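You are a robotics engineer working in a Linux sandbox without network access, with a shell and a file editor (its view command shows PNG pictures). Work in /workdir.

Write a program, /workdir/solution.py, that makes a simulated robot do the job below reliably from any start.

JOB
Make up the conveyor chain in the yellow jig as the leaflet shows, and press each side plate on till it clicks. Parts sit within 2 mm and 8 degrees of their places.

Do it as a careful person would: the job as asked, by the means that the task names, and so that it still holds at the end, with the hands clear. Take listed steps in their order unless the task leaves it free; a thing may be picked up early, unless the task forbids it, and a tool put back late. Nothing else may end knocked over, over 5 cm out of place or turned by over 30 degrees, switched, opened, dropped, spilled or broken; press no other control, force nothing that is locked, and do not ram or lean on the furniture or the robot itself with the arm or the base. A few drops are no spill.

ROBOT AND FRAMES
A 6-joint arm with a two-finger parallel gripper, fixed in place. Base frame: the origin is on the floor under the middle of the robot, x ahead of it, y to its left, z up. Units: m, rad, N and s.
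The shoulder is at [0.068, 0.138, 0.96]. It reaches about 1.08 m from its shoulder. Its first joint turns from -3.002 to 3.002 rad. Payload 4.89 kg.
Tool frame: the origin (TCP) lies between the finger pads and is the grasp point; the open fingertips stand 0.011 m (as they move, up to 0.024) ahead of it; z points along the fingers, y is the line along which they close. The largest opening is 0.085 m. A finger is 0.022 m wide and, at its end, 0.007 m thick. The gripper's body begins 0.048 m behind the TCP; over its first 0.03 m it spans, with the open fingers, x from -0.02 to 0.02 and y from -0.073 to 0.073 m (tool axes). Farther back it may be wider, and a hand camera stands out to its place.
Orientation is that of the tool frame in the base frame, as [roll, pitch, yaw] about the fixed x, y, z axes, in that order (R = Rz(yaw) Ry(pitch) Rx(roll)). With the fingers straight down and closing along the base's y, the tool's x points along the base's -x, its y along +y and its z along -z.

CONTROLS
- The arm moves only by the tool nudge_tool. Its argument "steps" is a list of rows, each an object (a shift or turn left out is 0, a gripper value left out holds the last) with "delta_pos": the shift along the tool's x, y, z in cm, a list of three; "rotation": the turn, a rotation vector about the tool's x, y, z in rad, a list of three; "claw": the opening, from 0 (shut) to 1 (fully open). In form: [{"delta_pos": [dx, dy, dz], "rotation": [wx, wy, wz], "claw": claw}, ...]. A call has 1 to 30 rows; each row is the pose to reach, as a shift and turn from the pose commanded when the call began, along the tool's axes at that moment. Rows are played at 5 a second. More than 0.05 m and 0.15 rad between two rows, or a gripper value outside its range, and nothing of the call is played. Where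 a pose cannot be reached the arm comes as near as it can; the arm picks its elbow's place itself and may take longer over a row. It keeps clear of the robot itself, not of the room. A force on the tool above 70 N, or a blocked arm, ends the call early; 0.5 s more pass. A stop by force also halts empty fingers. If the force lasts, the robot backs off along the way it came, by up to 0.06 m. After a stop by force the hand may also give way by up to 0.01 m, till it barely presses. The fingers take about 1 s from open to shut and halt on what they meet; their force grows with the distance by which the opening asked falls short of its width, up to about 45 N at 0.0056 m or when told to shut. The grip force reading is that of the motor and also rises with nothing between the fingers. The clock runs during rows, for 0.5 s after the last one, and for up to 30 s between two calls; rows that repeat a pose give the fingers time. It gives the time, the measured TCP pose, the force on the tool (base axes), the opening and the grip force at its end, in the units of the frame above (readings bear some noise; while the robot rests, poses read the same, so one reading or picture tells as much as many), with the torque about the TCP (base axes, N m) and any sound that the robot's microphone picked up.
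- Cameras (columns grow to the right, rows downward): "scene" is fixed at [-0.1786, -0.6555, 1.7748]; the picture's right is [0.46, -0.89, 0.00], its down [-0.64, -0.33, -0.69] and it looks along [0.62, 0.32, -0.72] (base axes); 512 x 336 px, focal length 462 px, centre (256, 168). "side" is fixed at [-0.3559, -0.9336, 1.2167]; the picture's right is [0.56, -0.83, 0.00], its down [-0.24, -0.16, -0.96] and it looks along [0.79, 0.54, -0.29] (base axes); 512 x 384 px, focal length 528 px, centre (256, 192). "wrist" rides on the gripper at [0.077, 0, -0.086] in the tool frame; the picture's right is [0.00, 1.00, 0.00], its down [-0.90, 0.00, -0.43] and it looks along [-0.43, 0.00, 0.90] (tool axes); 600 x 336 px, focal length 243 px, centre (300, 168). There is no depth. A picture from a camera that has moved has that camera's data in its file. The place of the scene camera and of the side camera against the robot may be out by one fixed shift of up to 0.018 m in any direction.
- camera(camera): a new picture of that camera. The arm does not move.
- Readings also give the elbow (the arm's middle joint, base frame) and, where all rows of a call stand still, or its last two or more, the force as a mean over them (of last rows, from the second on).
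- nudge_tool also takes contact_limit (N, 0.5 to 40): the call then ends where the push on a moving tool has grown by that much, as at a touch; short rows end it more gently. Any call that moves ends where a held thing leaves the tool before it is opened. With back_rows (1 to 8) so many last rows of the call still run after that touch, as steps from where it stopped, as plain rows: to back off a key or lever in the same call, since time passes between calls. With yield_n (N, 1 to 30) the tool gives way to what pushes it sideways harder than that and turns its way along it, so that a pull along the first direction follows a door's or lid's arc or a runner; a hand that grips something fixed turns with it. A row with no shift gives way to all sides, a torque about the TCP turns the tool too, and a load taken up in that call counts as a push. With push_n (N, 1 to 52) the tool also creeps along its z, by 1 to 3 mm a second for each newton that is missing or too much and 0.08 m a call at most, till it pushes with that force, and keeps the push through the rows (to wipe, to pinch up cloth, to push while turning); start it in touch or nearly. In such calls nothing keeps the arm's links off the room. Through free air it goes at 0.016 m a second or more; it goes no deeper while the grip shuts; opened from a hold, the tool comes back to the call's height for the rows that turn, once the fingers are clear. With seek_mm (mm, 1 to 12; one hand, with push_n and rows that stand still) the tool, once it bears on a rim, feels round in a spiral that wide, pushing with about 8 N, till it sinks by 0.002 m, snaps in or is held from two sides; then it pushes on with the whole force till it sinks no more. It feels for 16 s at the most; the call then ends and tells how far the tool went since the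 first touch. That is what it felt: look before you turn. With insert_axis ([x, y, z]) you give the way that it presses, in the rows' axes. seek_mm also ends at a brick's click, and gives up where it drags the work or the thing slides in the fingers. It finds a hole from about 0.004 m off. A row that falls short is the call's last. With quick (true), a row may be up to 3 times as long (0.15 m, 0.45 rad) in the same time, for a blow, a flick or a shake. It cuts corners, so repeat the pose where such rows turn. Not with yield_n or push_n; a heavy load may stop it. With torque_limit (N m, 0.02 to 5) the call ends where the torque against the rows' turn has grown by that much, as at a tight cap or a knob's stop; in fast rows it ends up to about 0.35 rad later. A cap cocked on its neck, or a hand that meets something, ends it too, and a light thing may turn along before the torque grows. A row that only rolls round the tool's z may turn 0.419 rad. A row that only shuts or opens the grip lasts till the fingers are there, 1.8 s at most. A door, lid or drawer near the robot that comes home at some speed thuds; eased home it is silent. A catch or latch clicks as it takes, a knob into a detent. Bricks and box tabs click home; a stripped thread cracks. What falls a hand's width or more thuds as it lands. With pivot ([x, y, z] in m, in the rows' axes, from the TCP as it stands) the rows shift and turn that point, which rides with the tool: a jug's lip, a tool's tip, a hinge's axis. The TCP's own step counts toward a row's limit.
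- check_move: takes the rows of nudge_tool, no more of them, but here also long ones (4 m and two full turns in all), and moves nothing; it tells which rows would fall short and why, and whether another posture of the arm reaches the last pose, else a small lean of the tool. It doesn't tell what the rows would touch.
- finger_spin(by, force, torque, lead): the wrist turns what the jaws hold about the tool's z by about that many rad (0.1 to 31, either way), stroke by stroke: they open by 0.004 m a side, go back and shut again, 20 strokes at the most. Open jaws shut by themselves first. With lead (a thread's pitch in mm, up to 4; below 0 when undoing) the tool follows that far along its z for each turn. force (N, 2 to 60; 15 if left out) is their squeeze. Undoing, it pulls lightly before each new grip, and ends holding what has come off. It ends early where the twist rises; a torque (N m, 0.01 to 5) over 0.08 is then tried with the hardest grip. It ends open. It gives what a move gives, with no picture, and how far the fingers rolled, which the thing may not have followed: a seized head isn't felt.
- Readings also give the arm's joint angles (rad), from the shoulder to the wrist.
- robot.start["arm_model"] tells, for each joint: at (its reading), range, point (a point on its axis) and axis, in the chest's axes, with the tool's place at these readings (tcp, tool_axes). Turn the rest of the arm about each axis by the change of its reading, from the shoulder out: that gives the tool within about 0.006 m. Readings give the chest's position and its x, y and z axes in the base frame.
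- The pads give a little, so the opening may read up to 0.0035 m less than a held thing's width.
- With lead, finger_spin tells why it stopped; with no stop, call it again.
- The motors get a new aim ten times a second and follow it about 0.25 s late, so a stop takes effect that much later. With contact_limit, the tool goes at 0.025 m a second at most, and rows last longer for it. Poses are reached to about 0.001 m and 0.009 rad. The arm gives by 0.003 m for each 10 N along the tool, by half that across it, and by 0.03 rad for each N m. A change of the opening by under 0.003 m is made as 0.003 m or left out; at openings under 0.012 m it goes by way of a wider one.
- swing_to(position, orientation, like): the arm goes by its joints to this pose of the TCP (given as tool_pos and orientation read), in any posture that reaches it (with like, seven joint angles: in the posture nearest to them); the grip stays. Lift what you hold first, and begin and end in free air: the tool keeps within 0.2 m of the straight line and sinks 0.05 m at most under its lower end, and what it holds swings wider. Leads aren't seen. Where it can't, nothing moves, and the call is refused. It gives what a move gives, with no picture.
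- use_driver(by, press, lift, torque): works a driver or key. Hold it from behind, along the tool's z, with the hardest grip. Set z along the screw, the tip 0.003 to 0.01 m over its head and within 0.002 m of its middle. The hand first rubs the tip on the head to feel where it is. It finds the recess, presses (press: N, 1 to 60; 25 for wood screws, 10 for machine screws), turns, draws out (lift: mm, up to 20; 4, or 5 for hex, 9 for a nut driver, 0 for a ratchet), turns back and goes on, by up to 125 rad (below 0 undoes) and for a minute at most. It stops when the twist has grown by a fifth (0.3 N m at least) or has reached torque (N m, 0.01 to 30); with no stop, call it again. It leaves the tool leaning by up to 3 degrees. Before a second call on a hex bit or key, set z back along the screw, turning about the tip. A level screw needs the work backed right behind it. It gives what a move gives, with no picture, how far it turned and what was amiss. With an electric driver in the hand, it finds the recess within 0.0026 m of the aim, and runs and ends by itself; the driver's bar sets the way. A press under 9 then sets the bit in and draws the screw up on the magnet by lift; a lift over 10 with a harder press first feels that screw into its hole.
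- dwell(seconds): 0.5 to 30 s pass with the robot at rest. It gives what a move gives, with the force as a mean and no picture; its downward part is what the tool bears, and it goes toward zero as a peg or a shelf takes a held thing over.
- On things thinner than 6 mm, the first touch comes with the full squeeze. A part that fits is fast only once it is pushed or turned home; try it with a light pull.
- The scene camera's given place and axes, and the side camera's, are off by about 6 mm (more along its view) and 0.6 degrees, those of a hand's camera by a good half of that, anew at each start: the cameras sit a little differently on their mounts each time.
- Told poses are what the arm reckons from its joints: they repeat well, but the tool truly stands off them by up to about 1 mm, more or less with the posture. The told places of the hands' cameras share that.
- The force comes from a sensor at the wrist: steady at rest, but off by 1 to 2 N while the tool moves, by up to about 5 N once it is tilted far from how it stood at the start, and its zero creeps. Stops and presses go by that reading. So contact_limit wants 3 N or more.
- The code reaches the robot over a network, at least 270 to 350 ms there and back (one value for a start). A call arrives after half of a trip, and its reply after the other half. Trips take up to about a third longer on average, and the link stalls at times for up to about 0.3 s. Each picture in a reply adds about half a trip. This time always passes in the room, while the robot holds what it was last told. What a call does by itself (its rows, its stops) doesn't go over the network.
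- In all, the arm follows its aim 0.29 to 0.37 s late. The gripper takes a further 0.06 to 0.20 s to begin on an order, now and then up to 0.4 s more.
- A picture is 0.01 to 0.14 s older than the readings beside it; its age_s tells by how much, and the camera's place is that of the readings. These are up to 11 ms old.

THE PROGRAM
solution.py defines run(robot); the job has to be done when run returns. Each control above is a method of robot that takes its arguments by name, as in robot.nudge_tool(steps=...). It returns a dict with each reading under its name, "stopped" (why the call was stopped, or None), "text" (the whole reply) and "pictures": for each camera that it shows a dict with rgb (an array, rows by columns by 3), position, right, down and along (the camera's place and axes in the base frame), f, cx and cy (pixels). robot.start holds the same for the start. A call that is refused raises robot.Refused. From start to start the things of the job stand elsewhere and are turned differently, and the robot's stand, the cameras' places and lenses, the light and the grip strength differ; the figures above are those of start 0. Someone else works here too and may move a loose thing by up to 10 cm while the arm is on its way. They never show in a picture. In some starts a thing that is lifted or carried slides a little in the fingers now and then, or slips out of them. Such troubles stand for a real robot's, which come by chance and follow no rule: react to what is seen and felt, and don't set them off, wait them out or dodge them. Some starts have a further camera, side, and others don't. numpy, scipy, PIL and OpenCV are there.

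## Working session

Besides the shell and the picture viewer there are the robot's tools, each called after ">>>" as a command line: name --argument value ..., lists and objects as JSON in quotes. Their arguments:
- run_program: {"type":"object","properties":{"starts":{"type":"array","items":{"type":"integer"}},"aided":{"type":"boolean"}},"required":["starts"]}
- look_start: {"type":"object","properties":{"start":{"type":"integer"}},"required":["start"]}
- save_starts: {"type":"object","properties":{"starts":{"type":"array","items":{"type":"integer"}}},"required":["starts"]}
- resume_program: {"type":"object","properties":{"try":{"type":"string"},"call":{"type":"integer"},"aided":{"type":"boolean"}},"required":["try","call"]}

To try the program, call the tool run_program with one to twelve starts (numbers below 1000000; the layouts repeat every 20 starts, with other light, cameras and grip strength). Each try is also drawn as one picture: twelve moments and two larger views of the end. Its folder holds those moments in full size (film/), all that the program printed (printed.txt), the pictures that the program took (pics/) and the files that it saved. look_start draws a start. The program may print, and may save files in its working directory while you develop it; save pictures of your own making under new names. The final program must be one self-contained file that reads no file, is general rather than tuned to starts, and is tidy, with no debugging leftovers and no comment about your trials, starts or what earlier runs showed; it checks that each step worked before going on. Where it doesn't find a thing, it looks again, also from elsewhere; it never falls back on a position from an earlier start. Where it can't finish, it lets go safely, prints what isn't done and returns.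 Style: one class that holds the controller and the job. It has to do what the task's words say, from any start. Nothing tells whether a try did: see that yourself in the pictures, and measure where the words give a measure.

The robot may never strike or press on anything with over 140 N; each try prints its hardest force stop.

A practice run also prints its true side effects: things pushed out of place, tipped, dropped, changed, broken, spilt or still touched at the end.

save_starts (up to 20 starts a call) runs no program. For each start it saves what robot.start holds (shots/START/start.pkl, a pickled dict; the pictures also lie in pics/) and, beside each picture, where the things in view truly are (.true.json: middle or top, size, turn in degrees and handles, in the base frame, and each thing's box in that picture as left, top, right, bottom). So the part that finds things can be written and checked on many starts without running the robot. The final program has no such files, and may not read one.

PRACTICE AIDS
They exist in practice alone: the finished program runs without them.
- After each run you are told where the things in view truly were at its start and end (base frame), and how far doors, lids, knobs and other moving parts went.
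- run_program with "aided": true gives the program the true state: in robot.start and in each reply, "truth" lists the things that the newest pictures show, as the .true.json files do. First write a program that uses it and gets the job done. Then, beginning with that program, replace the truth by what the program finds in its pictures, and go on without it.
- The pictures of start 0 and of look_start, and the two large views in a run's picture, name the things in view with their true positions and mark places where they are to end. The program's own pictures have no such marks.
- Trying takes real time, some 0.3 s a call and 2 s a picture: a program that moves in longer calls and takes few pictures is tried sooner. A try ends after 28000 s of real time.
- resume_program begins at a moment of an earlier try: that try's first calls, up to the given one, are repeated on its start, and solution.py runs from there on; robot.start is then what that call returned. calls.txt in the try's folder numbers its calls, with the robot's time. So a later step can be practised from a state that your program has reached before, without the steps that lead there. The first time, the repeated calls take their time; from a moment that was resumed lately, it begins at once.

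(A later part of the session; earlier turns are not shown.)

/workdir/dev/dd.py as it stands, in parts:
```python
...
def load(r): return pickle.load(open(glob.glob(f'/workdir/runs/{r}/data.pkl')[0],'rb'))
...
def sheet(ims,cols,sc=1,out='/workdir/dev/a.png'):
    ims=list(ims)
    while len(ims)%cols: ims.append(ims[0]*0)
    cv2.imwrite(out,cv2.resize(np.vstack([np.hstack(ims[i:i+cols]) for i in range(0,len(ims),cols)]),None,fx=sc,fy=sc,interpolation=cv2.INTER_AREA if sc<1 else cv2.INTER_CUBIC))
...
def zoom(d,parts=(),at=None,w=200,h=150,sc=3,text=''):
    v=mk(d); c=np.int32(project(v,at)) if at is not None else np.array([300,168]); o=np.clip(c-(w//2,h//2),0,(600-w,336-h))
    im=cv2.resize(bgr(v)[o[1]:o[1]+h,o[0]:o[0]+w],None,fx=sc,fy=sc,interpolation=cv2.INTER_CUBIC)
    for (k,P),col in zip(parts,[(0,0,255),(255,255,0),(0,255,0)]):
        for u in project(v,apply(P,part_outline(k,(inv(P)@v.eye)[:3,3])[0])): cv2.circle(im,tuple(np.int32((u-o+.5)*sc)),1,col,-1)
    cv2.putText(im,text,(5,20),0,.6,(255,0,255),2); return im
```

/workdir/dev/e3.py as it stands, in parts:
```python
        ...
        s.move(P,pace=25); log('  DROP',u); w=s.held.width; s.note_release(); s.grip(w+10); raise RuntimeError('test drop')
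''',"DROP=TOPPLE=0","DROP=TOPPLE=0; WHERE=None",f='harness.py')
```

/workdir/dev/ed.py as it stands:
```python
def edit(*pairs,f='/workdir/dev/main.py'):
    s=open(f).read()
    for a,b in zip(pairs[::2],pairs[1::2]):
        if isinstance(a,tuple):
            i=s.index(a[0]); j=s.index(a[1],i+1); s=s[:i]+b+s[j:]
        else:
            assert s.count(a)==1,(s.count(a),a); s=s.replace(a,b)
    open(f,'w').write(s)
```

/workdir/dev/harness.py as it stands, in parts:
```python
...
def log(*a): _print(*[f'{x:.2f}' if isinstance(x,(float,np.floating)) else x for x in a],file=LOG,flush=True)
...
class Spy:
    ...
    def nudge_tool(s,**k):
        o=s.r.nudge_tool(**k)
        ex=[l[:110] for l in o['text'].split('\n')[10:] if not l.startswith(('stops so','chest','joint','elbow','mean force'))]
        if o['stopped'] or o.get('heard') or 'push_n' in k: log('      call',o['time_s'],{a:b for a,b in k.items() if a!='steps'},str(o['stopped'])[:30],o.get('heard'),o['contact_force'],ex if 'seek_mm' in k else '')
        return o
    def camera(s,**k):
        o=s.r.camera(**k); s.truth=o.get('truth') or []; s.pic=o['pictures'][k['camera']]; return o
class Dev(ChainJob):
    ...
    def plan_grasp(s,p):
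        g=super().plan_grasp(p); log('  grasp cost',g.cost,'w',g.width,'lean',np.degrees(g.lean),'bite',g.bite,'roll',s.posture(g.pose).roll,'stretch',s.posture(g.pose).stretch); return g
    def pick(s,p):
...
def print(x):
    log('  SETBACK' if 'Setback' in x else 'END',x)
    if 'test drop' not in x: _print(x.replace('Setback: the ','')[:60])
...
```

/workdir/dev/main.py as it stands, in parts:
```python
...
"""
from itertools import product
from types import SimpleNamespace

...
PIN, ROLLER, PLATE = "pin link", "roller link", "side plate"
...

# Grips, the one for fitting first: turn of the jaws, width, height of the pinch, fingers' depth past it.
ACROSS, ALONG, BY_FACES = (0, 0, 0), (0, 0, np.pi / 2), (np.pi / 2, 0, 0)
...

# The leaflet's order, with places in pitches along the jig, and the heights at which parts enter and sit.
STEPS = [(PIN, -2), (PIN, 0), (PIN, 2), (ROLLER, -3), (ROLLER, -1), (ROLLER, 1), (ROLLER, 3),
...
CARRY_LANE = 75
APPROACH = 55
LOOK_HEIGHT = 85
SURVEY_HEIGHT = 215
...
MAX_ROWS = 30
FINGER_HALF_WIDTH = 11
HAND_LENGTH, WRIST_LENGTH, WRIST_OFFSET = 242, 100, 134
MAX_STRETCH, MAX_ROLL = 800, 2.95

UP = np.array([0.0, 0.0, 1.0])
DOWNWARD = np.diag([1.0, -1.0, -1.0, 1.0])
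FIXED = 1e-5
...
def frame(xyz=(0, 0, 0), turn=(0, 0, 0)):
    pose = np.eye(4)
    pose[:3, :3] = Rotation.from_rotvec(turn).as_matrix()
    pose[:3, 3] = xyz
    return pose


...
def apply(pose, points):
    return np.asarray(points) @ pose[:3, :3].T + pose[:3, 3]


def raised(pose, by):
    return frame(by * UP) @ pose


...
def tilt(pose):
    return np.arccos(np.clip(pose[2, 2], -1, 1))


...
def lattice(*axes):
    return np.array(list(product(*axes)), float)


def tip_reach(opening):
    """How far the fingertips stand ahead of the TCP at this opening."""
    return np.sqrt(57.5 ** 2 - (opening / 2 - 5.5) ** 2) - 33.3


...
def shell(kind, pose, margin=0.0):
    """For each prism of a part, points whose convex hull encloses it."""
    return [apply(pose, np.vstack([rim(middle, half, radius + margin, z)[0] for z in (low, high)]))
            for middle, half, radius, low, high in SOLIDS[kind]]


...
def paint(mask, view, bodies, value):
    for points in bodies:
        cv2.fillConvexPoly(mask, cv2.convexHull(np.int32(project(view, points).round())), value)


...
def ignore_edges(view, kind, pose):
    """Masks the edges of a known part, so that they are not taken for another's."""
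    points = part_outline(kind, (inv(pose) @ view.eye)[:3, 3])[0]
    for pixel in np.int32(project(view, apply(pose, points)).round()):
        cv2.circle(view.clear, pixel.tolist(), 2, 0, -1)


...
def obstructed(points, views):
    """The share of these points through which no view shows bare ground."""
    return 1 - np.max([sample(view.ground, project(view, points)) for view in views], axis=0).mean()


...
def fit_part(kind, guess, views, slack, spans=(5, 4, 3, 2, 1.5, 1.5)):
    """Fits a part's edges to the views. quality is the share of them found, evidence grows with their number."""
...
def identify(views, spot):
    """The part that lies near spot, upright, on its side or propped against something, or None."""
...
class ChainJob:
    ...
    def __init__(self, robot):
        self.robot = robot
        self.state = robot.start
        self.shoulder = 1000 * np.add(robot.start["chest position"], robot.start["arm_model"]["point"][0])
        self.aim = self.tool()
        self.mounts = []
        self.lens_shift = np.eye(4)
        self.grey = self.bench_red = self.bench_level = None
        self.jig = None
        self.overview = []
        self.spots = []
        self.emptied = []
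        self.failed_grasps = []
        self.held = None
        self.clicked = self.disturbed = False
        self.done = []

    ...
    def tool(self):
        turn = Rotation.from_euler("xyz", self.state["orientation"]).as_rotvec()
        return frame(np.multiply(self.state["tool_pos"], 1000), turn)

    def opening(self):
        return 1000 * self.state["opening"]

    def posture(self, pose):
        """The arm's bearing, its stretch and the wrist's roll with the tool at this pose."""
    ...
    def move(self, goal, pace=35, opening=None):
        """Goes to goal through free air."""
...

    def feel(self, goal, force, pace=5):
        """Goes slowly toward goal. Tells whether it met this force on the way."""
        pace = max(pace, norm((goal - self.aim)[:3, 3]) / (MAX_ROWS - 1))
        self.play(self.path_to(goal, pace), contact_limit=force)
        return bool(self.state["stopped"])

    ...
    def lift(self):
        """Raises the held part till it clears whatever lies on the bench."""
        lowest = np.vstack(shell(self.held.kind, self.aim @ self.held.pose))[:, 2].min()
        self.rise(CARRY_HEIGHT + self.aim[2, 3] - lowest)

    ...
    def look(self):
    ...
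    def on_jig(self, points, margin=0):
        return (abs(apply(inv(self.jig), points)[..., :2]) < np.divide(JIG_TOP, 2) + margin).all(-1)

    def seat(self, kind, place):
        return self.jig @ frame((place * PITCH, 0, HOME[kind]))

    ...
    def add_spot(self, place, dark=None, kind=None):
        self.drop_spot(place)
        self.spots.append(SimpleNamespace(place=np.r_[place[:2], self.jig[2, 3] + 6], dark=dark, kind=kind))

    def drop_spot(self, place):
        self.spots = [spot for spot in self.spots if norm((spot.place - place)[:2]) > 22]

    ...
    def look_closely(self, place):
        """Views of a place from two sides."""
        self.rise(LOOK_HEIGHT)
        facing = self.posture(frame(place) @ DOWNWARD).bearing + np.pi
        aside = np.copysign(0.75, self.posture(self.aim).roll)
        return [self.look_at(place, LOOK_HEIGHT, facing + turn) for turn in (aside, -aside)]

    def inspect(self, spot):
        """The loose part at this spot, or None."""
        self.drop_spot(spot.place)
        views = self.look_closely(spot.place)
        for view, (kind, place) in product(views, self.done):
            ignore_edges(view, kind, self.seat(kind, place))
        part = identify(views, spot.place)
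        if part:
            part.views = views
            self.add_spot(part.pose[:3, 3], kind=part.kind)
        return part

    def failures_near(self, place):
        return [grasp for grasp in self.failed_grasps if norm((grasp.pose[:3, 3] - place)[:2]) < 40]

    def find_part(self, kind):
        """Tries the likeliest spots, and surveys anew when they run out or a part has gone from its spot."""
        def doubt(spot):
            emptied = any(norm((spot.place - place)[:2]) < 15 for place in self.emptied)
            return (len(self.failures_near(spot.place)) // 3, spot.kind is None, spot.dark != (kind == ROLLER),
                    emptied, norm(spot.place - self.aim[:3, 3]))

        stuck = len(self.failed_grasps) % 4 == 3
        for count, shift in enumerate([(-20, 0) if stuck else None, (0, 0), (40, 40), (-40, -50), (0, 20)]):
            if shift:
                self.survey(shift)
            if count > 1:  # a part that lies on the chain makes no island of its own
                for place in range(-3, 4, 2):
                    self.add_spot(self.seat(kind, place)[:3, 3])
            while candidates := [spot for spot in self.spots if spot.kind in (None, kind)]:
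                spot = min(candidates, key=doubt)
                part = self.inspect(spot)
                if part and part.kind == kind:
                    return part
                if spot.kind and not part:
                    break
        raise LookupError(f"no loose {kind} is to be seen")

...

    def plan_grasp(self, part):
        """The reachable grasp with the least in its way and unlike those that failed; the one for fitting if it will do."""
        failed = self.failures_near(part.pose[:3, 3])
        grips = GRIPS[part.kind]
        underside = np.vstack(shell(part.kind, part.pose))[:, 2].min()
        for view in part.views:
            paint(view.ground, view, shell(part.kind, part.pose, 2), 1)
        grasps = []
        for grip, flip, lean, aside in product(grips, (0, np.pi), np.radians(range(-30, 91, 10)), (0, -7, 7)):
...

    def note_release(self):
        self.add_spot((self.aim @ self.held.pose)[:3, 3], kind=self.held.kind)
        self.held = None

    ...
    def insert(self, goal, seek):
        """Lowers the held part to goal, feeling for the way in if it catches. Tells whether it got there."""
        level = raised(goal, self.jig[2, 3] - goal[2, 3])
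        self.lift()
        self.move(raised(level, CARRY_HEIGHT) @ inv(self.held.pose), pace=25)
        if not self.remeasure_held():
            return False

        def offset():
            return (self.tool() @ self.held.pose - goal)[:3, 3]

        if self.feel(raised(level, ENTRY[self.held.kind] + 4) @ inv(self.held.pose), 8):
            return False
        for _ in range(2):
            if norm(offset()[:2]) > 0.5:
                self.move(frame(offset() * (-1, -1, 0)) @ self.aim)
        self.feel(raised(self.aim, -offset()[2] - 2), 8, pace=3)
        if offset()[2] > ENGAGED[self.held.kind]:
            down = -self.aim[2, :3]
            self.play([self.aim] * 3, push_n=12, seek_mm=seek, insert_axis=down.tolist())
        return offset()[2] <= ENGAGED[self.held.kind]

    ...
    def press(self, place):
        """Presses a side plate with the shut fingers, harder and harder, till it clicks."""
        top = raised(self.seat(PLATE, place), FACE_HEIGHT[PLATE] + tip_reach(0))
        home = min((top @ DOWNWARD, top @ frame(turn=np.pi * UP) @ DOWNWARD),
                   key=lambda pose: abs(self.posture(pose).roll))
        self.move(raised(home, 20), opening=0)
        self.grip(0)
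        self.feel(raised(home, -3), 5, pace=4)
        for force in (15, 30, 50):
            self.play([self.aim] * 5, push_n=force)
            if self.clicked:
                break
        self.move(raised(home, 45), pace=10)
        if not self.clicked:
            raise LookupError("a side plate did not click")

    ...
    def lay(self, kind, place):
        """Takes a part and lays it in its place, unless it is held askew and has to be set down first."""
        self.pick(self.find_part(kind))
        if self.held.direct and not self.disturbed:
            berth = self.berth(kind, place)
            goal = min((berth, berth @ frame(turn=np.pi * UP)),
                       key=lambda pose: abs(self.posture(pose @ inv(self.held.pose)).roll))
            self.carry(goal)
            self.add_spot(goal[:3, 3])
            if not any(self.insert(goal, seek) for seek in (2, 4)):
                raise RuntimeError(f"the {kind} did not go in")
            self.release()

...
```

```bash
cd /workdir && sed 's/  */ /g' runs/015_start40/dbg.txt | cut -c1-185 | sed -n '8,46p'; echo; sed 's/  */ /g' runs/015_start48/dbg.txt | cut -c1-260 | grep -A12 'inspect 38'; grep -h -B2 -A2 seek_mm runs/015_start41/dbg.txt | sed 's/  */ /g' | cut -c1-300
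```

```text
 SETBACK Setback: test drop.
 inspect 23 [-76. -75.] pin link [ -90.8 -112.4 -0.8 -38.2 115.5 -73.9] q 0.51 ev 18.06 br 1.13 TRUE pin d=[1.91 6.22 0.44] yaw5.1 tilt103
 grasp cost 3.35 w 44 lean 90.00 bite 8 roll 0.45 stretch 447.67
 pick check 0.29 [0.04 0.18 0.19] open 57.20
 SETBACK Setback: the pin link is no longer where it was seen.
 inspect 26 [ -91. -112.] pin link [ -93.3 -113.6 -8.1 -51.3 105.2 -88.7] q 0.58 ev 36.11 br 0.56 TRUE pin d=[-2.16 1.33 -0.69] yaw-0.2 tilt103
 grasp cost 3.49 w 44 lean 90.00 bite 6.20 roll 0.55 stretch 492.74
 pick check 0.48 [0.36 0.23 0.29] open 44.10
 SETDOWN
 call 133.80 {'contact_limit': 4} stopped in row 16: the force o None [-0.8, -1.5, 3.1] 
 inspect 29 [ 3. -109.] pin link [ 5.7 -107.9 -17.4 -0. -0. -76.8] q 0.75 ev 54.18 br 1.39 TRUE pin d=[ 0.19 -0.04 -0.99] yaw-0.2 tilt0
 grasp cost 0.48 w 44 lean 0.00 bite 8 roll 1.55 stretch 506.02
 pick check 0.72 [ 0. -0.5 0. ] open 44.10
 held 31 True [ 0.16 0.17 -0. 0. -0. -0.1 ] open 44.10 TRUE pin d=[-0.39 -0.21 -0.92] yaw0.0 tilt0
 insert True [ 0.32 -0.58 0.74] [-0.2, 1.1, 3.8]
 short 174.00 [-0.2 -0.92 2.86 -0.12 -0.11 0.1 ] []
 sits 33 True 0.79 [ 0.07 0.39 0.44 -0.74 -0.45 -0.06] TRUE pin d=[ 0.6 0.17 -0.36] yaw-0.0 tilt0
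DONE pin link -2 180.60
 inspect 35 [-261. -28.] pin link [-260.7 -29.2 2.2 0. -0. -173.2] q 0.75 ev 56.23 br 1.46 TRUE pin d=[-0.53 -0.38 -0.6 ] yaw0.1 tilt0
 grasp cost 0.04 w 44 lean 0.00 bite 8 roll -0.44 stretch 726.88
 pick check 0.74 [0.09 0.15 0.02] open 44.10
 DROP 2
 SETBACK Setback: test drop.
 sits 38 False 0.27 [ 0.07 -1.34 2.57 0.62 -0.15 0.14] TRUE pin d=[-2.76 22.06 -8.36] yaw-0.0 tilt97
rough [ 728.44 -261.36 757.86 -0. -0. -134.97]
True jig [ 728.34 -261.32 757.86 -0. -0. -134.95] lens [-2.43 -0.44 -2.2 -0.12 -0.15 0.13] 0.06 -0.20 0.80 [([0.728, -0.262, 0.757], -135.0)]
 inspect 50 [-0. -7.] pin link [ -2.9 6.9 6.3 0.6 134.7 119.3] q 0.62 ev 37.53 br 0.66 TRUE pin d=[ 0.02 -0.25 -0.12] yaw0.3 tilt97
 grasp cost 4.75 w 44 lean 90.00 bite 8 roll 2.93 stretch 655.68
 short 268.70 [ 0.24 -0.57 -2.89 -0.21 0.03 0.21] []
 pick check 0.55 [-0. -0.17 0.37] open 57.60
 SETBACK Setback: the fingers missed the pin link.
 short 272.80 [-0.52 0.01 2.74 -0.11 0.03 0.09] []
 sits 53 False 0.28 [-0.18 -1.27 2.36 0.13 -0.1 -0.02] TRUE pin d=[-2.79 22.17 -8.36] yaw-0.1 tilt97
 inspect 55 [-3. 7.] pin link [ -3.1 7.6 5.5 -0.3 134.1 118.5] q 0.69 ev 51.70 br 0.67 TRUE pin d=[-0.14 0.46 -0.85] yaw0.5 tilt97
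 grasp cost 5.20 w 3 lean 0.00 bite 3 roll 1.34 stretch 651.63
 pick check 0.73 [-0.31 -0.07 0.59] open 3.20
 SETDOWN
 call 307.10 {'contact_limit': 4} stopped in row 16: the force o None [0.2, 0.8, 1.8] 
 sits 58 True 0.78 [-0.01 0.46 -0.15 -0.71 -0.38 -0.34] TRUE pin d=[ 0.56 0.31 -0.36] yaw-0.1 tilt0

 inspect 38 [-49. -44.] roller link [ -79.5 -16.2 -9. -1.2 144.5 -107.1] q 0.58 ev 20.97 br 0.61 TRUE pin d=[ -7.83 -9.44 -23.95] yaw-0.6 tilt110
 inspect 40 [-254. -22.] pin link [-252.7 -22.6 1.9 0. 0. -176.1] q 0.81 ev 64.52 br 1.59 TRUE pin d=[-0.01 -0.3 -0.25] yaw0.2 tilt0
 grasp cost 0.01 w 44 lean 0.00 bite 8 roll -0.21 stretch 447.71
 pick check 0.78 [-0.06 0.03 0.28] open 43.90
 held 42 True [ 0. -0.62 0. -0. -0. -0.11] open 43.90 TRUE pin d=[-0.08 0.41 0.11] yaw0.3 tilt0
 call 184.50 {'contact_limit': 8} stopped in row 9: the force on None [0.4, -0.3, 1.0] 
 insert False [-0.13 -0.46 11.53] [0.4, -0.3, 1.0]
 held 43 True [ 0.04 0.17 -0. 0. -0. -0.01] open 43.90 TRUE pin d=[-0.15 0.63 0.37] yaw0.4 tilt1
 call 190.60 {'contact_limit': 8} stopped in row 9: the force on None [0.3, 0.0, 0.5] 
 insert False [ 0.83 -0.21 11.23] [0.3, 0.0, 0.5]
 SETBACK Setback: the pin link did not go in.
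 SETDOWN
 call 198.60 {'contact_limit': 4} stopped in row 16: the force o None [0.0, -0.4, 1.3] 
 held 55 True [-0.52 -0.15 0. 0. -0. -0.27] open 17.70 TRUE rol d=[-0.24 0.03 -0.24] yaw-0.1 tilt180
 call 294.70 {'contact_limit': 8} stopped in row 9: the force on None [-1.1, 1.7, -1.1] 
 call 300.80 {'push_n': 12, 'seek_mm': 2, 'insert_axis': [-0.0020000140676804047, -0.0005926549956073317, 0.9999978243495256]} stopped in row 3: it sank and None [0.5, 0.3, 0.1] ['the tool went since the first touch: [-0.0005, 0.0005, 0.0001]', 'stopped in row 3: it sank and bears again, or is held 
 insert True [-0.95 0.3 0.31] [0.5, 0.3, 0.1]
 sits 57 True 0.75 [-0.28 0.4 0.48 1.01 0.01 0.96] TRUE rol d=[-1.38 0.3 0.52] yaw1.0 tilt180
```

```bash
cd /workdir && sed 's/  */ /g' runs/015_start40/dbg.txt | cut -c1-185 | sed -n '48,60p'; echo; sed 's/  */ /g' runs/015_start48/dbg.txt | cut -c1-220 | grep -B5 -A3 -e 'call [0-9.]* {} stopped.*force' -e seek_mm; grep -v nudge_tool runs/015_start48/calls.txt | head -3; cd dev;  python -c "
from dd import *
D=load('015_start40'); E=load('015_start48'); sheet([zoom(D[i],[],None if i in(51,61) else D[i]['spot'],w=200,h=200,sc=2) for i in (23,51,61)]+[zoom(E[i],[],E[38]['spot'],w=200,h=200,sc=2) for i in (37,38,42)],3)
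"
```

```text
 inspect 60 [ -6. -111.] pin link [ -4. -112. -8.1 -86.8 68.1 -50.3] q 0.59 ev 31.98 br 0.81 TRUE pin d=[-1.25 -0.49 1.08] yaw-0.1 tilt103
 grasp cost 3.95 w 44 lean 90.00 bite 7.05 roll 1.70 stretch 485.00
 call 338.30 {'contact_limit': 5} stopped in row 11: the force o None [0.4, 0.3, 1.7] 
 pick check 0.54 [-0.04 0.33 -0.55] open 57.60
 SETBACK Setback: the fingers missed the pin link.
 inspect 63 [ -4. -112.] pin link [ -3.9 -111.1 -7.5 -88.2 65. -51.9] q 0.56 ev 24.84 br 0.81 TRUE pin d=[1.27 0.52 0.44] yaw-0.6 tilt103
 grasp cost 3.25 w 3 lean 0.00 bite 3 roll 0.13 stretch 501.33
 pick check 0.68 [-0.33 -0.18 0.46] open 3.20
 SETDOWN
 call 374.90 {'contact_limit': 4} stopped in row 16: the force o None [0.4, 0.9, 1.2] 
 inspect 66 [ -6. -112.] pin link [ -4.5 -111.3 -7.2 -87.2 66.4 -51.9] q 0.54 ev 19.22 br 0.81 TRUE pin d=[1.5 0.86 0.36] yaw-0.5 tilt103
 grasp cost 4.07 w 44 lean 90.00 bite 6.34 roll 1.69 stretch 494.13
 pick check 0.60 [ 0.73 0.82 -0.39] open 57.60

 inspect 126 [363. 1.] roller link [ 363.3 -0.9 -6. 0. 0. -179.8] q 0.74 ev 66.13 br 0.35 TRUE rol d=[ 0.03 -0.16 0.65] yaw-0.1 tilt0
 grasp cost 0.11 w 18 lean 0.00 bite 8 roll -0.75 stretch 498.76
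 pick check 0.80 [ 0.17 -0.41 -0.26] open 17.70
 held 128 True [ 0.57 -0.44 -0. -0. 0. 1.32] open 17.70 TRUE rol d=[-0.51 0.66 -0.01] yaw-1.4 tilt0
 call 736.00 {'contact_limit': 8} stopped in row 9: the force on None [-0.2, 1.5, -0.7] 
 call 739.50 {'push_n': 12, 'seek_mm': 2, 'insert_axis': [-0.0030000081356097094, -0.00040734023491494623, 0.9999954170020576]} stopped in row 3: it sank and None [-0.4, -0.9, 0.3] ['the tool went since the first touch: 
 insert True [ 0.49 -1.04 -0.17] [-0.4, -0.9, 0.3]
 sits 130 True 0.75 [-0. 0.45 0.21 0.43 -0.01 -0.51] TRUE rol d=[0.1 0.33 0.68] yaw-0.9 tilt0
DONE roller link 3 749.10
2 2.8 s camera
4 4.7 s camera
6 6.7 s camera
```

View /workdir/dev/a.png

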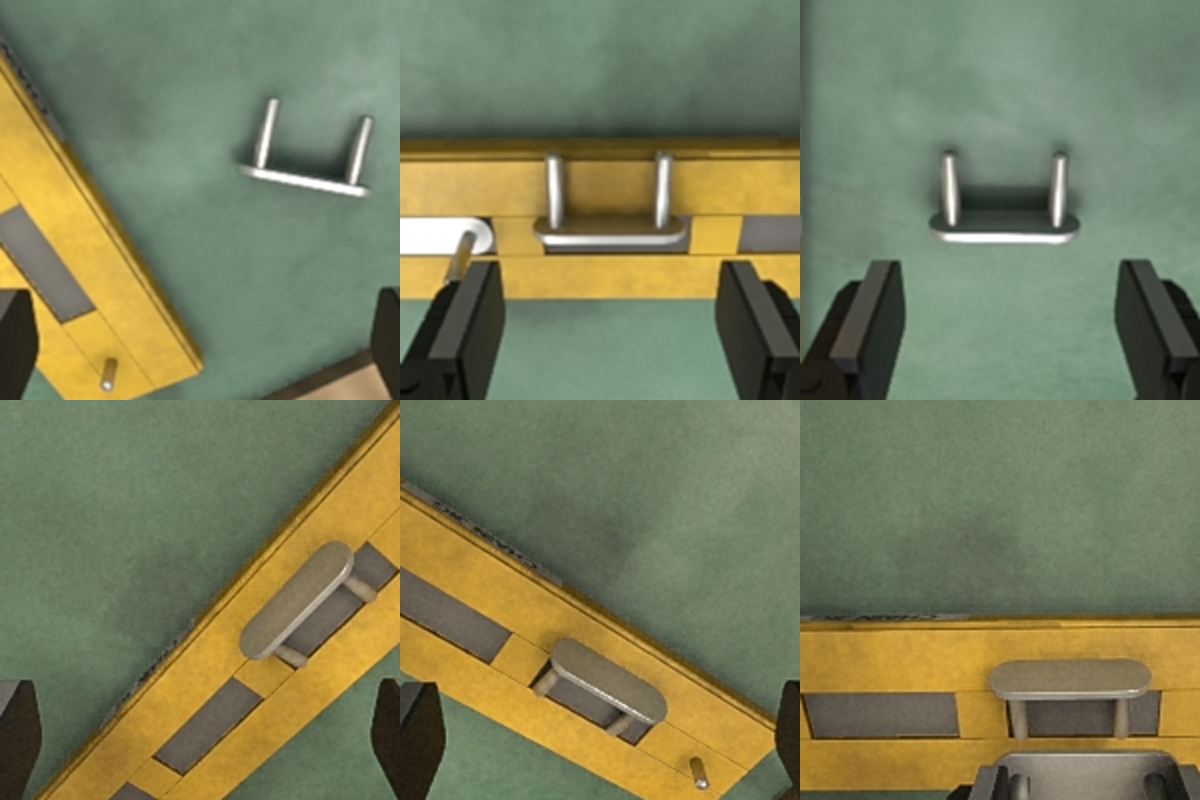

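```bash
cd /workdir && grep -A2 ' 338.3 s' runs/015_start40/calls.txt; grep ' call ' runs/015_start48/dbg.txt | sed 's/  */ /g' | cut -c1-110; cat > solution.py <<'E'
def run(robot):
    o=robot.nudge_tool(steps=[{"claw":0}])
    print(o['text'][:330], o['stopped'])
    robot.camera(camera='wrist')
    o=robot.nudge_tool(steps=[{"claw":0}]*3)
    print(o['opening'],o['contact_force'])
E
```

```text
176 338.3 s nudge_tool
177 339.4 s nudge_tool
178 341.0 s nudge_tool
 call 144.60 {} stopped in row 4: the held thi None [0.4, 0.0, 0.0] 
 call 184.50 {'contact_limit': 8} stopped in row 9: the force on None [0.4, -0.3, 1.0] 
 call 190.60 {'contact_limit': 8} stopped in row 9: the force on None [0.3, 0.0, 0.5] 
 call 198.60 {'contact_limit': 4} stopped in row 16: the force o None [0.0, -0.4, 1.3] 
 call 274.70 {'contact_limit': 4} stopped in row 16: the force o None [0.1, -0.4, 0.6] 
 call 310.60 {'contact_limit': 4} stopped in row 16: the force o None [-1.0, 1.2, 1.9] 
 call 387.00 {'contact_limit': 8} stopped in row 4: the force on None [0.0, 0.3, 0.5] 
 call 428.40 {'contact_limit': 8} stopped in row 4: the force on None [-0.1, -0.2, 0.6] 
 call 462.70 {'contact_limit': 4} stopped in row 16: the force o None [0.1, 0.2, 1.7] 
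 call 499.20 {'contact_limit': 8} stopped in row 12: the force o None [0.3, -0.2, 0.8] 
 call 645.00 {'contact_limit': 4} stopped in row 16: the force o None [-0.1, -0.6, -0.8] 
 call 736.00 {'contact_limit': 8} stopped in row 9: the force on None [-0.2, 1.5, -0.7] 
 call 739.50 {'push_n': 12, 'seek_mm': 2, 'insert_axis': [-0.0030000081356097094, -0.00040734023491494623, 0.9
 call 826.40 {'contact_limit': 5} stopped in row 12: the force o None [0.3, -0.6, 0.9] 
 call 837.80 {'contact_limit': 4} stopped in row 16: the force o None [0.1, -0.7, 0.8] 
 call 878.50 {'contact_limit': 5} stopped in row 12: the force o None [-0.2, -1.0, 0.7] 
 call 911.10 {'contact_limit': 5} stopped in row 6: the force on None [0.5, -0.1, 1.2] 
 call 913.00 {'push_n': 15} None None [-0.9, -1.6, 14.9] 
 call 915.00 {'push_n': 30} None snap [-3.5, -1.6, 30.7] 
 call 965.00 {'contact_limit': 5} stopped in row 6: the force on None [0.2, -0.4, 1.3] 
 call 967.00 {'push_n': 15} None None [-1.5, -1.5, 14.7] 
 call 968.90 {'push_n': 30} None snap [-2.5, -4.2, 29.9] 
 call 1006.90 {'contact_limit': 5} stopped in row 11: the force o None [-0.4, 0.0, 0.5] 
 call 1038.90 {'contact_limit': 4} stopped in row 16: the force o None [-0.3, -0.3, 1.5] 
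 call 1056.70 {'contact_limit': 5} stopped in row 12: the force o None [-0.3, -0.3, 0.8] 
 call 1064.80 {} stopped in row 13: the held th None [-0.3, -0.4, 0.3] 
 call 1078.80 {'contact_limit': 5} stopped in row 12: the force o None [-0.2, 0.1, 1.2] 
 call 1112.40 {'contact_limit': 5} stopped in row 6: the force on None [-0.5, -0.9, 0.9] 
 call 1114.30 {'push_n': 15} None None [-2.0, -1.5, 14.1] 
 call 1116.20 {'push_n': 30} None snap [-3.9, -3.0, 28.6] 
```

>>> resume_program --try "015_start40" --call 177 --aided true

```text
start 40: the program ran to its end; ended at 343 s after 3 calls; force stops 0; side effects: ch pins1 is still touched; picture: runs/016_start40/film.png
truly, at the start (base frame, m): chain jig middle [0.728, -0.262, 0.757], turned -135.0 degrees; pin link middle [0.825, -0.004, 0.775], turned -128.0 degrees; pin link middle [0.892, -0.057, 0.775], turned -128.0 degrees; pin link middle [0.959, -0.109, 0.775], turned -128.0 degrees; roller link middle [0.844, 0.075, 0.762], turned -135.0 degrees; roller link middle [0.986, -0.01, 0.762], turned -128.0 degrees; roller link middle [0.402, -0.526, 0.75], turned -49.0 degrees; roller link middle [0.495, -0.516, 0.762], turned -135.0 degrees; side plate middle [0.47, -0.357, 0.766], turned -135.0 degrees; side plate middle [0.53, -0.417, 0.766], turned -135.0 degrees; side plate middle [0.59, -0.477, 0.766], turned -135.0 degrees
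truly, at the end (base frame, m): chain jig middle [0.728, -0.262, 0.757], turned -135.0 degrees; pin link middle [0.782, -0.208, 0.77], turned -135.0 degrees; pin link middle [0.644, -0.193, 0.746], turned 151.0 degrees; pin link middle [0.959, -0.109, 0.775], turned -128.0 degrees; roller link middle [0.844, 0.075, 0.762], turned -135.0 degrees; roller link middle [0.986, -0.01, 0.762], turned -128.0 degrees; roller link middle [0.402, -0.526, 0.75], turned -49.0 degrees; roller link middle [0.495, -0.516, 0.762], turned -135.0 degrees; side plate middle [0.47, -0.357, 0.766], turned -135.0 degrees; side plate middle [0.53, -0.417, 0.766], turned -135.0 degrees; side plate middle [0.59, -0.477, 0.766], turned -135.0 degrees; parts board middle [0.499, -0.449, 0.752], turned -135.0 degrees; parts board middle [0.92, -0.021, 0.75], turned -128.0 degrees; chain leaflet middle [0.953, -0.472, 0.873], turned -125.0 degrees
time_s: 341.0
tool_pos: [0.6438, -0.1917, 0.7639]
orientation: [-3.11, 0.258, -2.082]
contact_force: [0.6, 0.4, 2.0]
mean force: [0.56, 0.47, 1.66]
wrist_torque: [-0.07, 0.17, 0.0]
opening: 0.056
gripper_force: 43.3
joint angles: [-0.642, 0.609, 0.0, 1.874, 2.482, 1.311, -1.696]
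elbow: [0.2591, -0.1401, 1.309]
joints allow a tur None
0.056 [1.1, 0.4, 1.8]
```

```bash
cd /workdir/dev && cat > e5.py <<'E'
from ed import edit
edit(
'from itertools import product\n','from collections import namedtuple\nfrom itertools import product\n',
('# Grips, the one','# The leaflet'),'''# Grips, the one for fitting first: turn of the jaws, width, height of the pinch, the fingers' depth past it,
# and whether the fingers fit there too snugly to lean or shift.
Grip = namedtuple("Grip", "turn width height depth snug", defaults=[False])
ACROSS, ALONG, BY_FACES = (0, 0, 0), (0, 0, np.pi / 2), (np.pi / 2, 0, 0)
GRIPS = {
    PIN: [Grip(ALONG, 44, 18, 8, snug=True), Grip(ALONG, 44, 24, 8), Grip(ALONG, 56, 1.5, 3),
          Grip(ACROSS, 18, 1.5, 3), Grip(BY_FACES, 3, 1.5, 3, snug=True)],
    ROLLER: [Grip(ACROSS, 18, 9.5, 8, snug=True), Grip(ALONG, 60, 9.5, 8), Grip(BY_FACES, 19, 9.5, 3)],
    PLATE: [Grip(ACROSS, 18, 1.5, 5), Grip(ALONG, 56, 1.5, 3), Grip(BY_FACES, 3, 1.5, 0)],
}

''',
('    def plan_grasp(','    def note_release('),
'''    def possible_grasps(self, part):
        """The ways to take a part from above that the arm reaches."""
        underside = np.vstack(shell(part.kind, part.pose))[:, 2].min()
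        grips = GRIPS[part.kind]
        for grip, flip, lean, aside in product(grips, (0, np.pi), np.radians(range(-30, 91, 10)), (0, -7, 7)):
            pinch = part.pose @ frame(grip.height * UP, grip.turn) @ frame(turn=flip * UP)
            if grip.turn != BY_FACES or pinch[2, 2] > 0:
                pinch = pinch @ DOWNWARD
            pinch = pinch @ frame(turn=(0, lean, 0)) @ frame((aside, 0, 0))
            slant = np.pi - tilt(pinch)
            if slant > 0.75 or (grip.snug and (lean or aside)):
                continue
            room = pinch[2, 3] - FINGER_HALF_WIDTH * abs(pinch[2, 0]) - underside + max(1.5, grip.depth - grip.height)
            bite = min(grip.depth, room / np.cos(slant))
            pose = pinch @ frame((bite - tip_reach(grip.width)) * UP)
            approach = pose @ frame(-55 * UP)
            arms = [self.posture(pose), self.posture(approach)]
            if (all(arm.stretch < MAX_STRETCH and abs(arm.roll) < MAX_ROLL for arm in arms)
                    and apply(pose, HAND_BODY)[:, 2].min() > self.jig[2, 3] + 30):
                yield SimpleNamespace(grip=grip, pose=pose, approach=approach, lean=lean, aside=aside, slant=slant,
                                      bite=bite, roll=arms[0].roll, direct=grip == grips[0] and not (lean or aside))

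    def plan_grasp(self, part):
        """The plainest grasp with the least in its way, unlike those tried there before."""
        def cost(grasp):
            grip = grasp.grip
            beside = np.outer((-1, 1), grip.width / 2 + np.array([3, 8, 13])).ravel()
            fingers = apply(grasp.pose, lattice((-11, 0, 11), beside, tip_reach(grip.width) - np.arange(0, 25, 6)))
            in_jig = self.on_jig(fingers, 2) & (fingers[:, 2] < self.jig[2, 3] - 5)
            blocked = (12 * (obstructed(fingers, part.views) + in_jig.mean())
                       + 3 * obstructed(apply(grasp.pose, HAND_BODY), self.overview))
            awkward = ((not grasp.direct) + 3 * (grip.turn == BY_FACES) + abs(grasp.lean) + grasp.slant
                       + 0.05 * abs(grasp.aside) + 0.2 * grasp.roll ** 2)
            shallow = 0.2 * (grip.depth - grasp.bite) + (grasp.bite < 0)
            tried = sum(0.7 * (other.grip == grip) + (norm(other.pose - grasp.pose) < 5)
                        for other in self.tried_near(part.pose[:3, 3]))
            return blocked + awkward + shallow + tried + 0.3 * GRIPS[part.kind].index(grip)

        for view in part.views:
            paint(view.ground, view, shell(part.kind, part.pose, 2), 1)
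        best = min(self.possible_grasps(part), key=cost, default=None)
        if best is None:
            raise RuntimeError(f"the {part.kind} lies out of reach")
        return best

    def pick(self, part):
        """Takes a part and lifts it."""
        grasp = self.plan_grasp(part)
        width = grasp.grip.width
        self.move(grasp.approach, opening=width + 13)
        check = fit_part(part.kind, part.pose, [self.look()], (1, 1, 1, FIXED, FIXED, 0.02), (4, 3, 2, 1.5))
        self.tried.append(grasp)
        if check.quality < 0.6 * part.quality:
            raise RuntimeError(f"the {part.kind} is no longer where it was seen")
        self.disturbed |= self.on_jig(part.pose[:3, 3])
        if self.feel(grasp.pose, 5):
            if (inv(self.aim) @ grasp.pose)[2, 3] > max(grasp.bite, 0) + 3:
                self.move(grasp.approach, pace=15)
                raise RuntimeError(f"something is in the fingers' way at the {part.kind}")
            self.move(raised(self.aim, 1.5))
        self.grip(0)
        if abs(self.opening() - width) > min(4, width / 2):
            self.grip(max(width, self.opening()) + 13)
            raise RuntimeError(f"the fingers missed the {part.kind}")
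        in_hand = inv(self.tool()) @ part.pose
        in_hand[1, 3] -= apply(in_hand, grasp.grip.height * UP)[1]
        self.held = SimpleNamespace(kind=part.kind, pose=in_hand, width=width, lean=grasp.lean,
                                    square=grasp.direct and tilt(part.pose) < 0.1)
        if self.held.square:
            self.tried.clear()
        self.drop_spot(part.pose[:3, 3])
        self.emptied.append(part.pose[:3, 3])
        self.lift()

''',
'APPROACH = 55\n','',
'FINGER_HALF_WIDTH = 11\n','FINGER_HALF_WIDTH = 11\nHAND_BODY = [*product((-20, 20), (-65, 0, 65), [-50]), *product([100], (-50, 0, 50), [-80])]\n',
'self.failed_grasps = []\n        self.held','self.tried = []\n        self.held',
('    def failures_near','    def find_part'),'''    def tried_near(self, place):
        return [grasp for grasp in self.tried if norm((grasp.pose[:3, 3] - place)[:2]) < 40]

''',
'self.failures_near(spot','self.tried_near(spot','len(self.failed_grasps) % 4 == 3','len(self.tried) % 5 == 4',
'if self.held.direct and','if self.held.square and',
'if part and part.kind == kind:','if part and (part.kind == kind or self.on_jig(part.pose[:3, 3])):',
'''"""Tries the likeliest spots, and surveys anew when they run out or a part has gone from its spot."""''',
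'''"""A loose part of this kind, or any that is found astray on the jig on the way.

        Tries the likeliest spots, and surveys anew when they run out or a part has gone from its spot.
        """''',
('    def inspect(','    def tried_near'),
'''    def inspect(self, spot):
        """The loose part at this spot, or None. One that shows far off the middle gets a second look."""
        self.drop_spot(spot.place)
        middle = spot.place.copy()
        for _ in range(2):
            views = self.look_closely(middle)
            for view, (kind, place) in product(views, self.done):
                ignore_edges(view, kind, self.seat(kind, place))
            part = identify(views, middle)
            if part is None:
                return None
            if norm((part.pose[:3, 3] - middle)[:2]) < 22:
                break
            middle[:2] = part.pose[:2, 3]
        part.views = views
        self.add_spot(part.pose[:3, 3], kind=part.kind)
        return part

''',
'def feel(self, goal, force, pace=5)','def feel(self, goal, force, pace=3.5)',
'self.feel(raised(home, -3), 5, pace=4)','self.feel(raised(home, -3), 5)',
'-offset()[2] - 2), 8, pace=3)','-offset()[2] - 2), 8, pace=2.5)',
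)
edit("log('  grasp cost',g.cost,'w',g.width,","log('  grasp','w',g.grip.width,'aside',g.aside,","str(o['stopped'])[:30]","str(o['stopped'])[11:75]",f='harness.py')
E
python e5.py; cd ..; cat dev/main.py dev/harness.py > solution.py; echo "DROP=.6; TOPPLE=.3" >> solution.py
```

```text
(no output)
```

>>> run_program --starts '[40,50,52,53]' --aided true

```text
start 40: the program ran to its end; ended at 1275 s after 631 calls; force stops 0; side effects: ch rollers1 on the floor; picture: runs/017_start40/film.png
truly, at the start (base frame, m): chain jig middle [0.728, -0.262, 0.757], turned -135.0 degrees; pin link middle [0.825, -0.004, 0.775], turned -128.0 degrees; pin link middle [0.892, -0.057, 0.775], turned -128.0 degrees; pin link middle [0.959, -0.109, 0.775], turned -128.0 degrees; roller link middle [0.844, 0.075, 0.762], turned -135.0 degrees; roller link middle [0.986, -0.01, 0.762], turned -128.0 degrees; roller link middle [0.402, -0.526, 0.75], turned -49.0 degrees; roller link middle [0.495, -0.516, 0.762], turned -135.0 degrees; side plate middle [0.47, -0.357, 0.766], turned -135.0 degrees; side plate middle [0.53, -0.417, 0.766], turned -135.0 degrees; side plate middle [0.59, -0.477, 0.766], turned -135.0 degrees
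truly, at the end (base frame, m): chain jig middle [0.728, -0.262, 0.757], turned -135.0 degrees; pin link middle [0.783, -0.207, 0.77], turned -134.0 degrees; pin link middle [0.728, -0.262, 0.77], turned -135.0 degrees; pin link middle [0.675, -0.316, 0.77], turned -135.0 degrees; roller link middle [0.809, -0.181, 0.768], turned -135.0 degrees; roller link middle [0.052, 0.431, 0.01], turned -50.0 degrees; roller link middle [0.756, -0.235, 0.768], turned -135.0 degrees; roller link middle [0.701, -0.289, 0.768], turned 45.0 degrees; side plate middle [0.47, -0.357, 0.766], turned -135.0 degrees; side plate middle [0.53, -0.417, 0.766], turned -135.0 degrees; side plate middle [0.59, -0.477, 0.766], turned -135.0 degrees; parts board middle [0.92, -0.021, 0.75], turned -128.0 degrees; chain leaflet middle [0.953, -0.472, 0.873], turned -125.0 degrees
roller link slipped out of the fingers.
roller link slipped out of the fingers.
  return _methods._mean(a, axis=axis, dtype=dtype,
  ret = ret.dtype.type(ret / rcount)
Stopped, as no loose roller link is to be seen. Not done: ro

start 50: the program ran to its end; ended at 6 s after 4 calls; force stops 0; side effects: none; picture: runs/017_start50/film.png
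truly, at the start (base frame, m): chain jig middle [0.403, 0.728, 0.757], turned -45.0 degrees; pin link middle [0.129, 0.82, 0.775], turned -52.0 degrees; pin link middle [0.196, 0.872, 0.775], turned -52.0 degrees; pin link middle [0.263, 0.924, 0.775], turned -52.0 degrees; roller link middle [0.204, 0.67, 0.75], turned -98.0 degrees; roller link middle [0.174, 0.975, 0.762], turned -52.0 degrees; roller link middle [0.471, 0.386, 0.75], turned -174.0 degrees; roller link middle [0.658, 0.495, 0.762], turned -45.0 degrees; side plate middle [0.498, 0.47, 0.766], turned -45.0 degrees; side plate middle [0.559, 0.53, 0.766], turned -45.0 degrees; side plate middle [0.619, 0.591, 0.766], turned -45.0 degrees; parts board middle [0.59, 0.499, 0.752], turned -45.0 degrees
truly, at the end (base frame, m): chain jig middle [0.403, 0.728, 0.757], turned -45.0 degrees; pin link middle [0.129, 0.82, 0.775], turned -52.0 degrees; pin link middle [0.196, 0.872, 0.775], turned -52.0 degrees; pin link middle [0.263, 0.924, 0.775], turned -52.0 degrees; roller link middle [0.204, 0.67, 0.75], turned -98.0 degrees; roller link middle [0.174, 0.975, 0.762], turned -52.0 degrees; roller link middle [0.471, 0.386, 0.75], turned -174.0 degrees; roller link middle [0.658, 0.495, 0.762], turned -45.0 degrees; side plate middle [0.498, 0.47, 0.766], turned -45.0 degrees; side plate middle [0.559, 0.53, 0.766], turned -45.0 degrees; side plate middle [0.619, 0.591, 0.766], turned -45.0 degrees
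Stopped, as the arm stopped short. Not done: pin link at pit

start 52: the program ran to its end; ended at 1066 s after 540 calls; force stops 0; side effects: none; picture: runs/017_start52/film.png
truly, at the start (base frame, m): chain jig middle [0.474, 0.375, 0.757], turned -45.0 degrees; pin link middle [0.188, 0.494, 0.775], turned -55.0 degrees; pin link middle [0.257, 0.544, 0.775], turned -55.0 degrees; pin link middle [0.326, 0.593, 0.775], turned -55.0 degrees; roller link middle [0.432, 0.573, 0.75], turned 165.0 degrees; roller link middle [0.239, 0.647, 0.762], turned -55.0 degrees; roller link middle [0.727, 0.271, 0.757], turned 55.0 degrees; roller link middle [0.737, 0.127, 0.762], turned -39.0 degrees; side plate middle [0.581, 0.087, 0.766], turned -39.0 degrees; side plate middle [0.635, 0.152, 0.766], turned -39.0 degrees; side plate middle [0.689, 0.218, 0.766], turned -39.0 degrees; parts board middle [0.669, 0.124, 0.752], turned -39.0 degrees
truly, at the end (base frame, m): chain jig middle [0.474, 0.375, 0.757], turned -45.0 degrees; pin link middle [0.42, 0.429, 0.77], turned -45.0 degrees; pin link middle [0.528, 0.321, 0.77], turned -45.0 degrees; pin link middle [0.474, 0.375, 0.77], turned -45.0 degrees; roller link middle [0.447, 0.402, 0.768], turned 134.0 degrees; roller link middle [0.501, 0.348, 0.768], turned 135.0 degrees; roller link middle [0.393, 0.456, 0.768], turned -44.0 degrees; roller link middle [0.555, 0.294, 0.768], turned -45.0 degrees; side plate middle [0.474, 0.375, 0.779], turned -45.0 degrees; side plate middle [0.528, 0.321, 0.779], turned 135.0 degrees; side plate middle [0.42, 0.429, 0.779], turned -45.0 degrees; parts board middle [0.671, 0.121, 0.752], turned -40.0 degrees; chain leaflet middle [0.694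, 0.621, 0.873], turned -53.0 degrees
pin link is no longer where it was seen.
Setback: something is in the fingers' way at the side plate.
fingers missed the side plate.
The chain is made up and all side plates clicked.

start 53: the program ran to its end; ended at 1077 s after 517 calls; force stops 0; side effects: none; picture: runs/017_start53/film.png
truly, at the start (base frame, m): chain jig middle [0.474, 0.516, 0.757], turned -45.0 degrees; pin link middle [0.229, 0.638, 0.775], turned -42.0 degrees; pin link middle [0.285, 0.701, 0.775], turned -42.0 degrees; pin link middle [0.342, 0.765, 0.775], turned -42.0 degrees; roller link middle [0.185, 0.767, 0.762], turned 135.0 degrees; roller link middle [0.245, 0.798, 0.762], turned -42.0 degrees; roller link middle [0.451, 0.424, 0.75], turned 162.0 degrees; roller link middle [0.738, 0.274, 0.762], turned -48.0 degrees; side plate middle [0.578, 0.258, 0.766], turned -48.0 degrees; side plate middle [0.641, 0.315, 0.766], turned -48.0 degrees; side plate middle [0.704, 0.372, 0.766], turned -48.0 degrees; parts board middle [0.671, 0.282, 0.752], turned -48.0 degrees
truly, at the end (base frame, m): chain jig middle [0.474, 0.516, 0.757], turned -45.0 degrees; pin link middle [0.421, 0.57, 0.77], turned -45.0 degrees; pin link middle [0.474, 0.517, 0.77], turned -45.0 degrees; pin link middle [0.528, 0.462, 0.77], turned -45.0 degrees; roller link middle [0.501, 0.49, 0.768], turned 135.0 degrees; roller link middle [0.447, 0.544, 0.768], turned 135.0 degrees; roller link middle [0.393, 0.597, 0.768], turned -44.0 degrees; roller link middle [0.555, 0.436, 0.768], turned -46.0 degrees; side plate middle [0.528, 0.462, 0.779], turned -45.0 degrees; side plate middle [0.421, 0.57, 0.779], turned -45.0 degrees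; side plate middle [0.474, 0.517, 0.779], turned -45.0 degrees; parts board middle [0.671, 0.281, 0.752], turned -48.0 degrees; chain leaflet middle [0.693, 0.745, 0.873], turned -49.0 degrees; parts board middle [0.252, 0.733, 0.75], turned -42.0 degrees
roller link is no longer where it was seen.
The chain is made up and all side plates clicked.
```

```bash
cd /workdir/dev && python rep.py 017; grep -h contact_limit ../runs/017*/dbg.txt | head -2
```

```text
017_start40 jigq 0.94 spots 10.0 ev 50.44 chk 0.63 sit 0.69 0.21 snap []
     S DROP0 | DROP0 | dn DROP0 | 0 !slipped 0 S | t90 !slipped t90 dn | dn DROP2 0 R0 | 0 0 S DROP1 0 S 0 0 S 0 0 0 0 0 0 S 0 0 0 0 0 S 0 0 0 0 0 0 END Stopped, as no loose roller link is to be seen. Not done: roller l
017_start50 jigq nan spots nan ev nan chk nan sit nan nan snap []
     END Stopped, as the arm stopped short. Not done: pin link at pitch -2,
017_start52 jigq 0.85 spots 10.0 ev 37.29 chk 0.37 sit 0.75 0.39 snap []
     S DROP0 t103 !longer t103 dn | | DROP1 | t15 dn DROP0 | DROP2 | DROP2 t91 dn R0 | | | DROP0 | !way dn DROP2 dn R0 !missed | END The chain is made up and all side plates clicked.
017_start53 jigq 0.98 spots 10.0 ev 18.38 chk 0.01 sit 0.67 nan snap []
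     S DROP0 t105 dn | | DROP1 t103 dn t103 dn | | !longer 0 S DROP1 0 S | t90 dn t90 dn | seek | DROP2 | | DROP1 dn | END The chain is made up and all side plates clicked.
      call 232.80 {'contact_limit': 4} row 23: the force on the tool changed by as much as was asked; t None [-0.3, 0.2, 2.1] 
      call 290.90 {'contact_limit': 8} row 4: the force on the tool changed by as much as was asked; th None [-0.1, 0.8, 1.2] 
```

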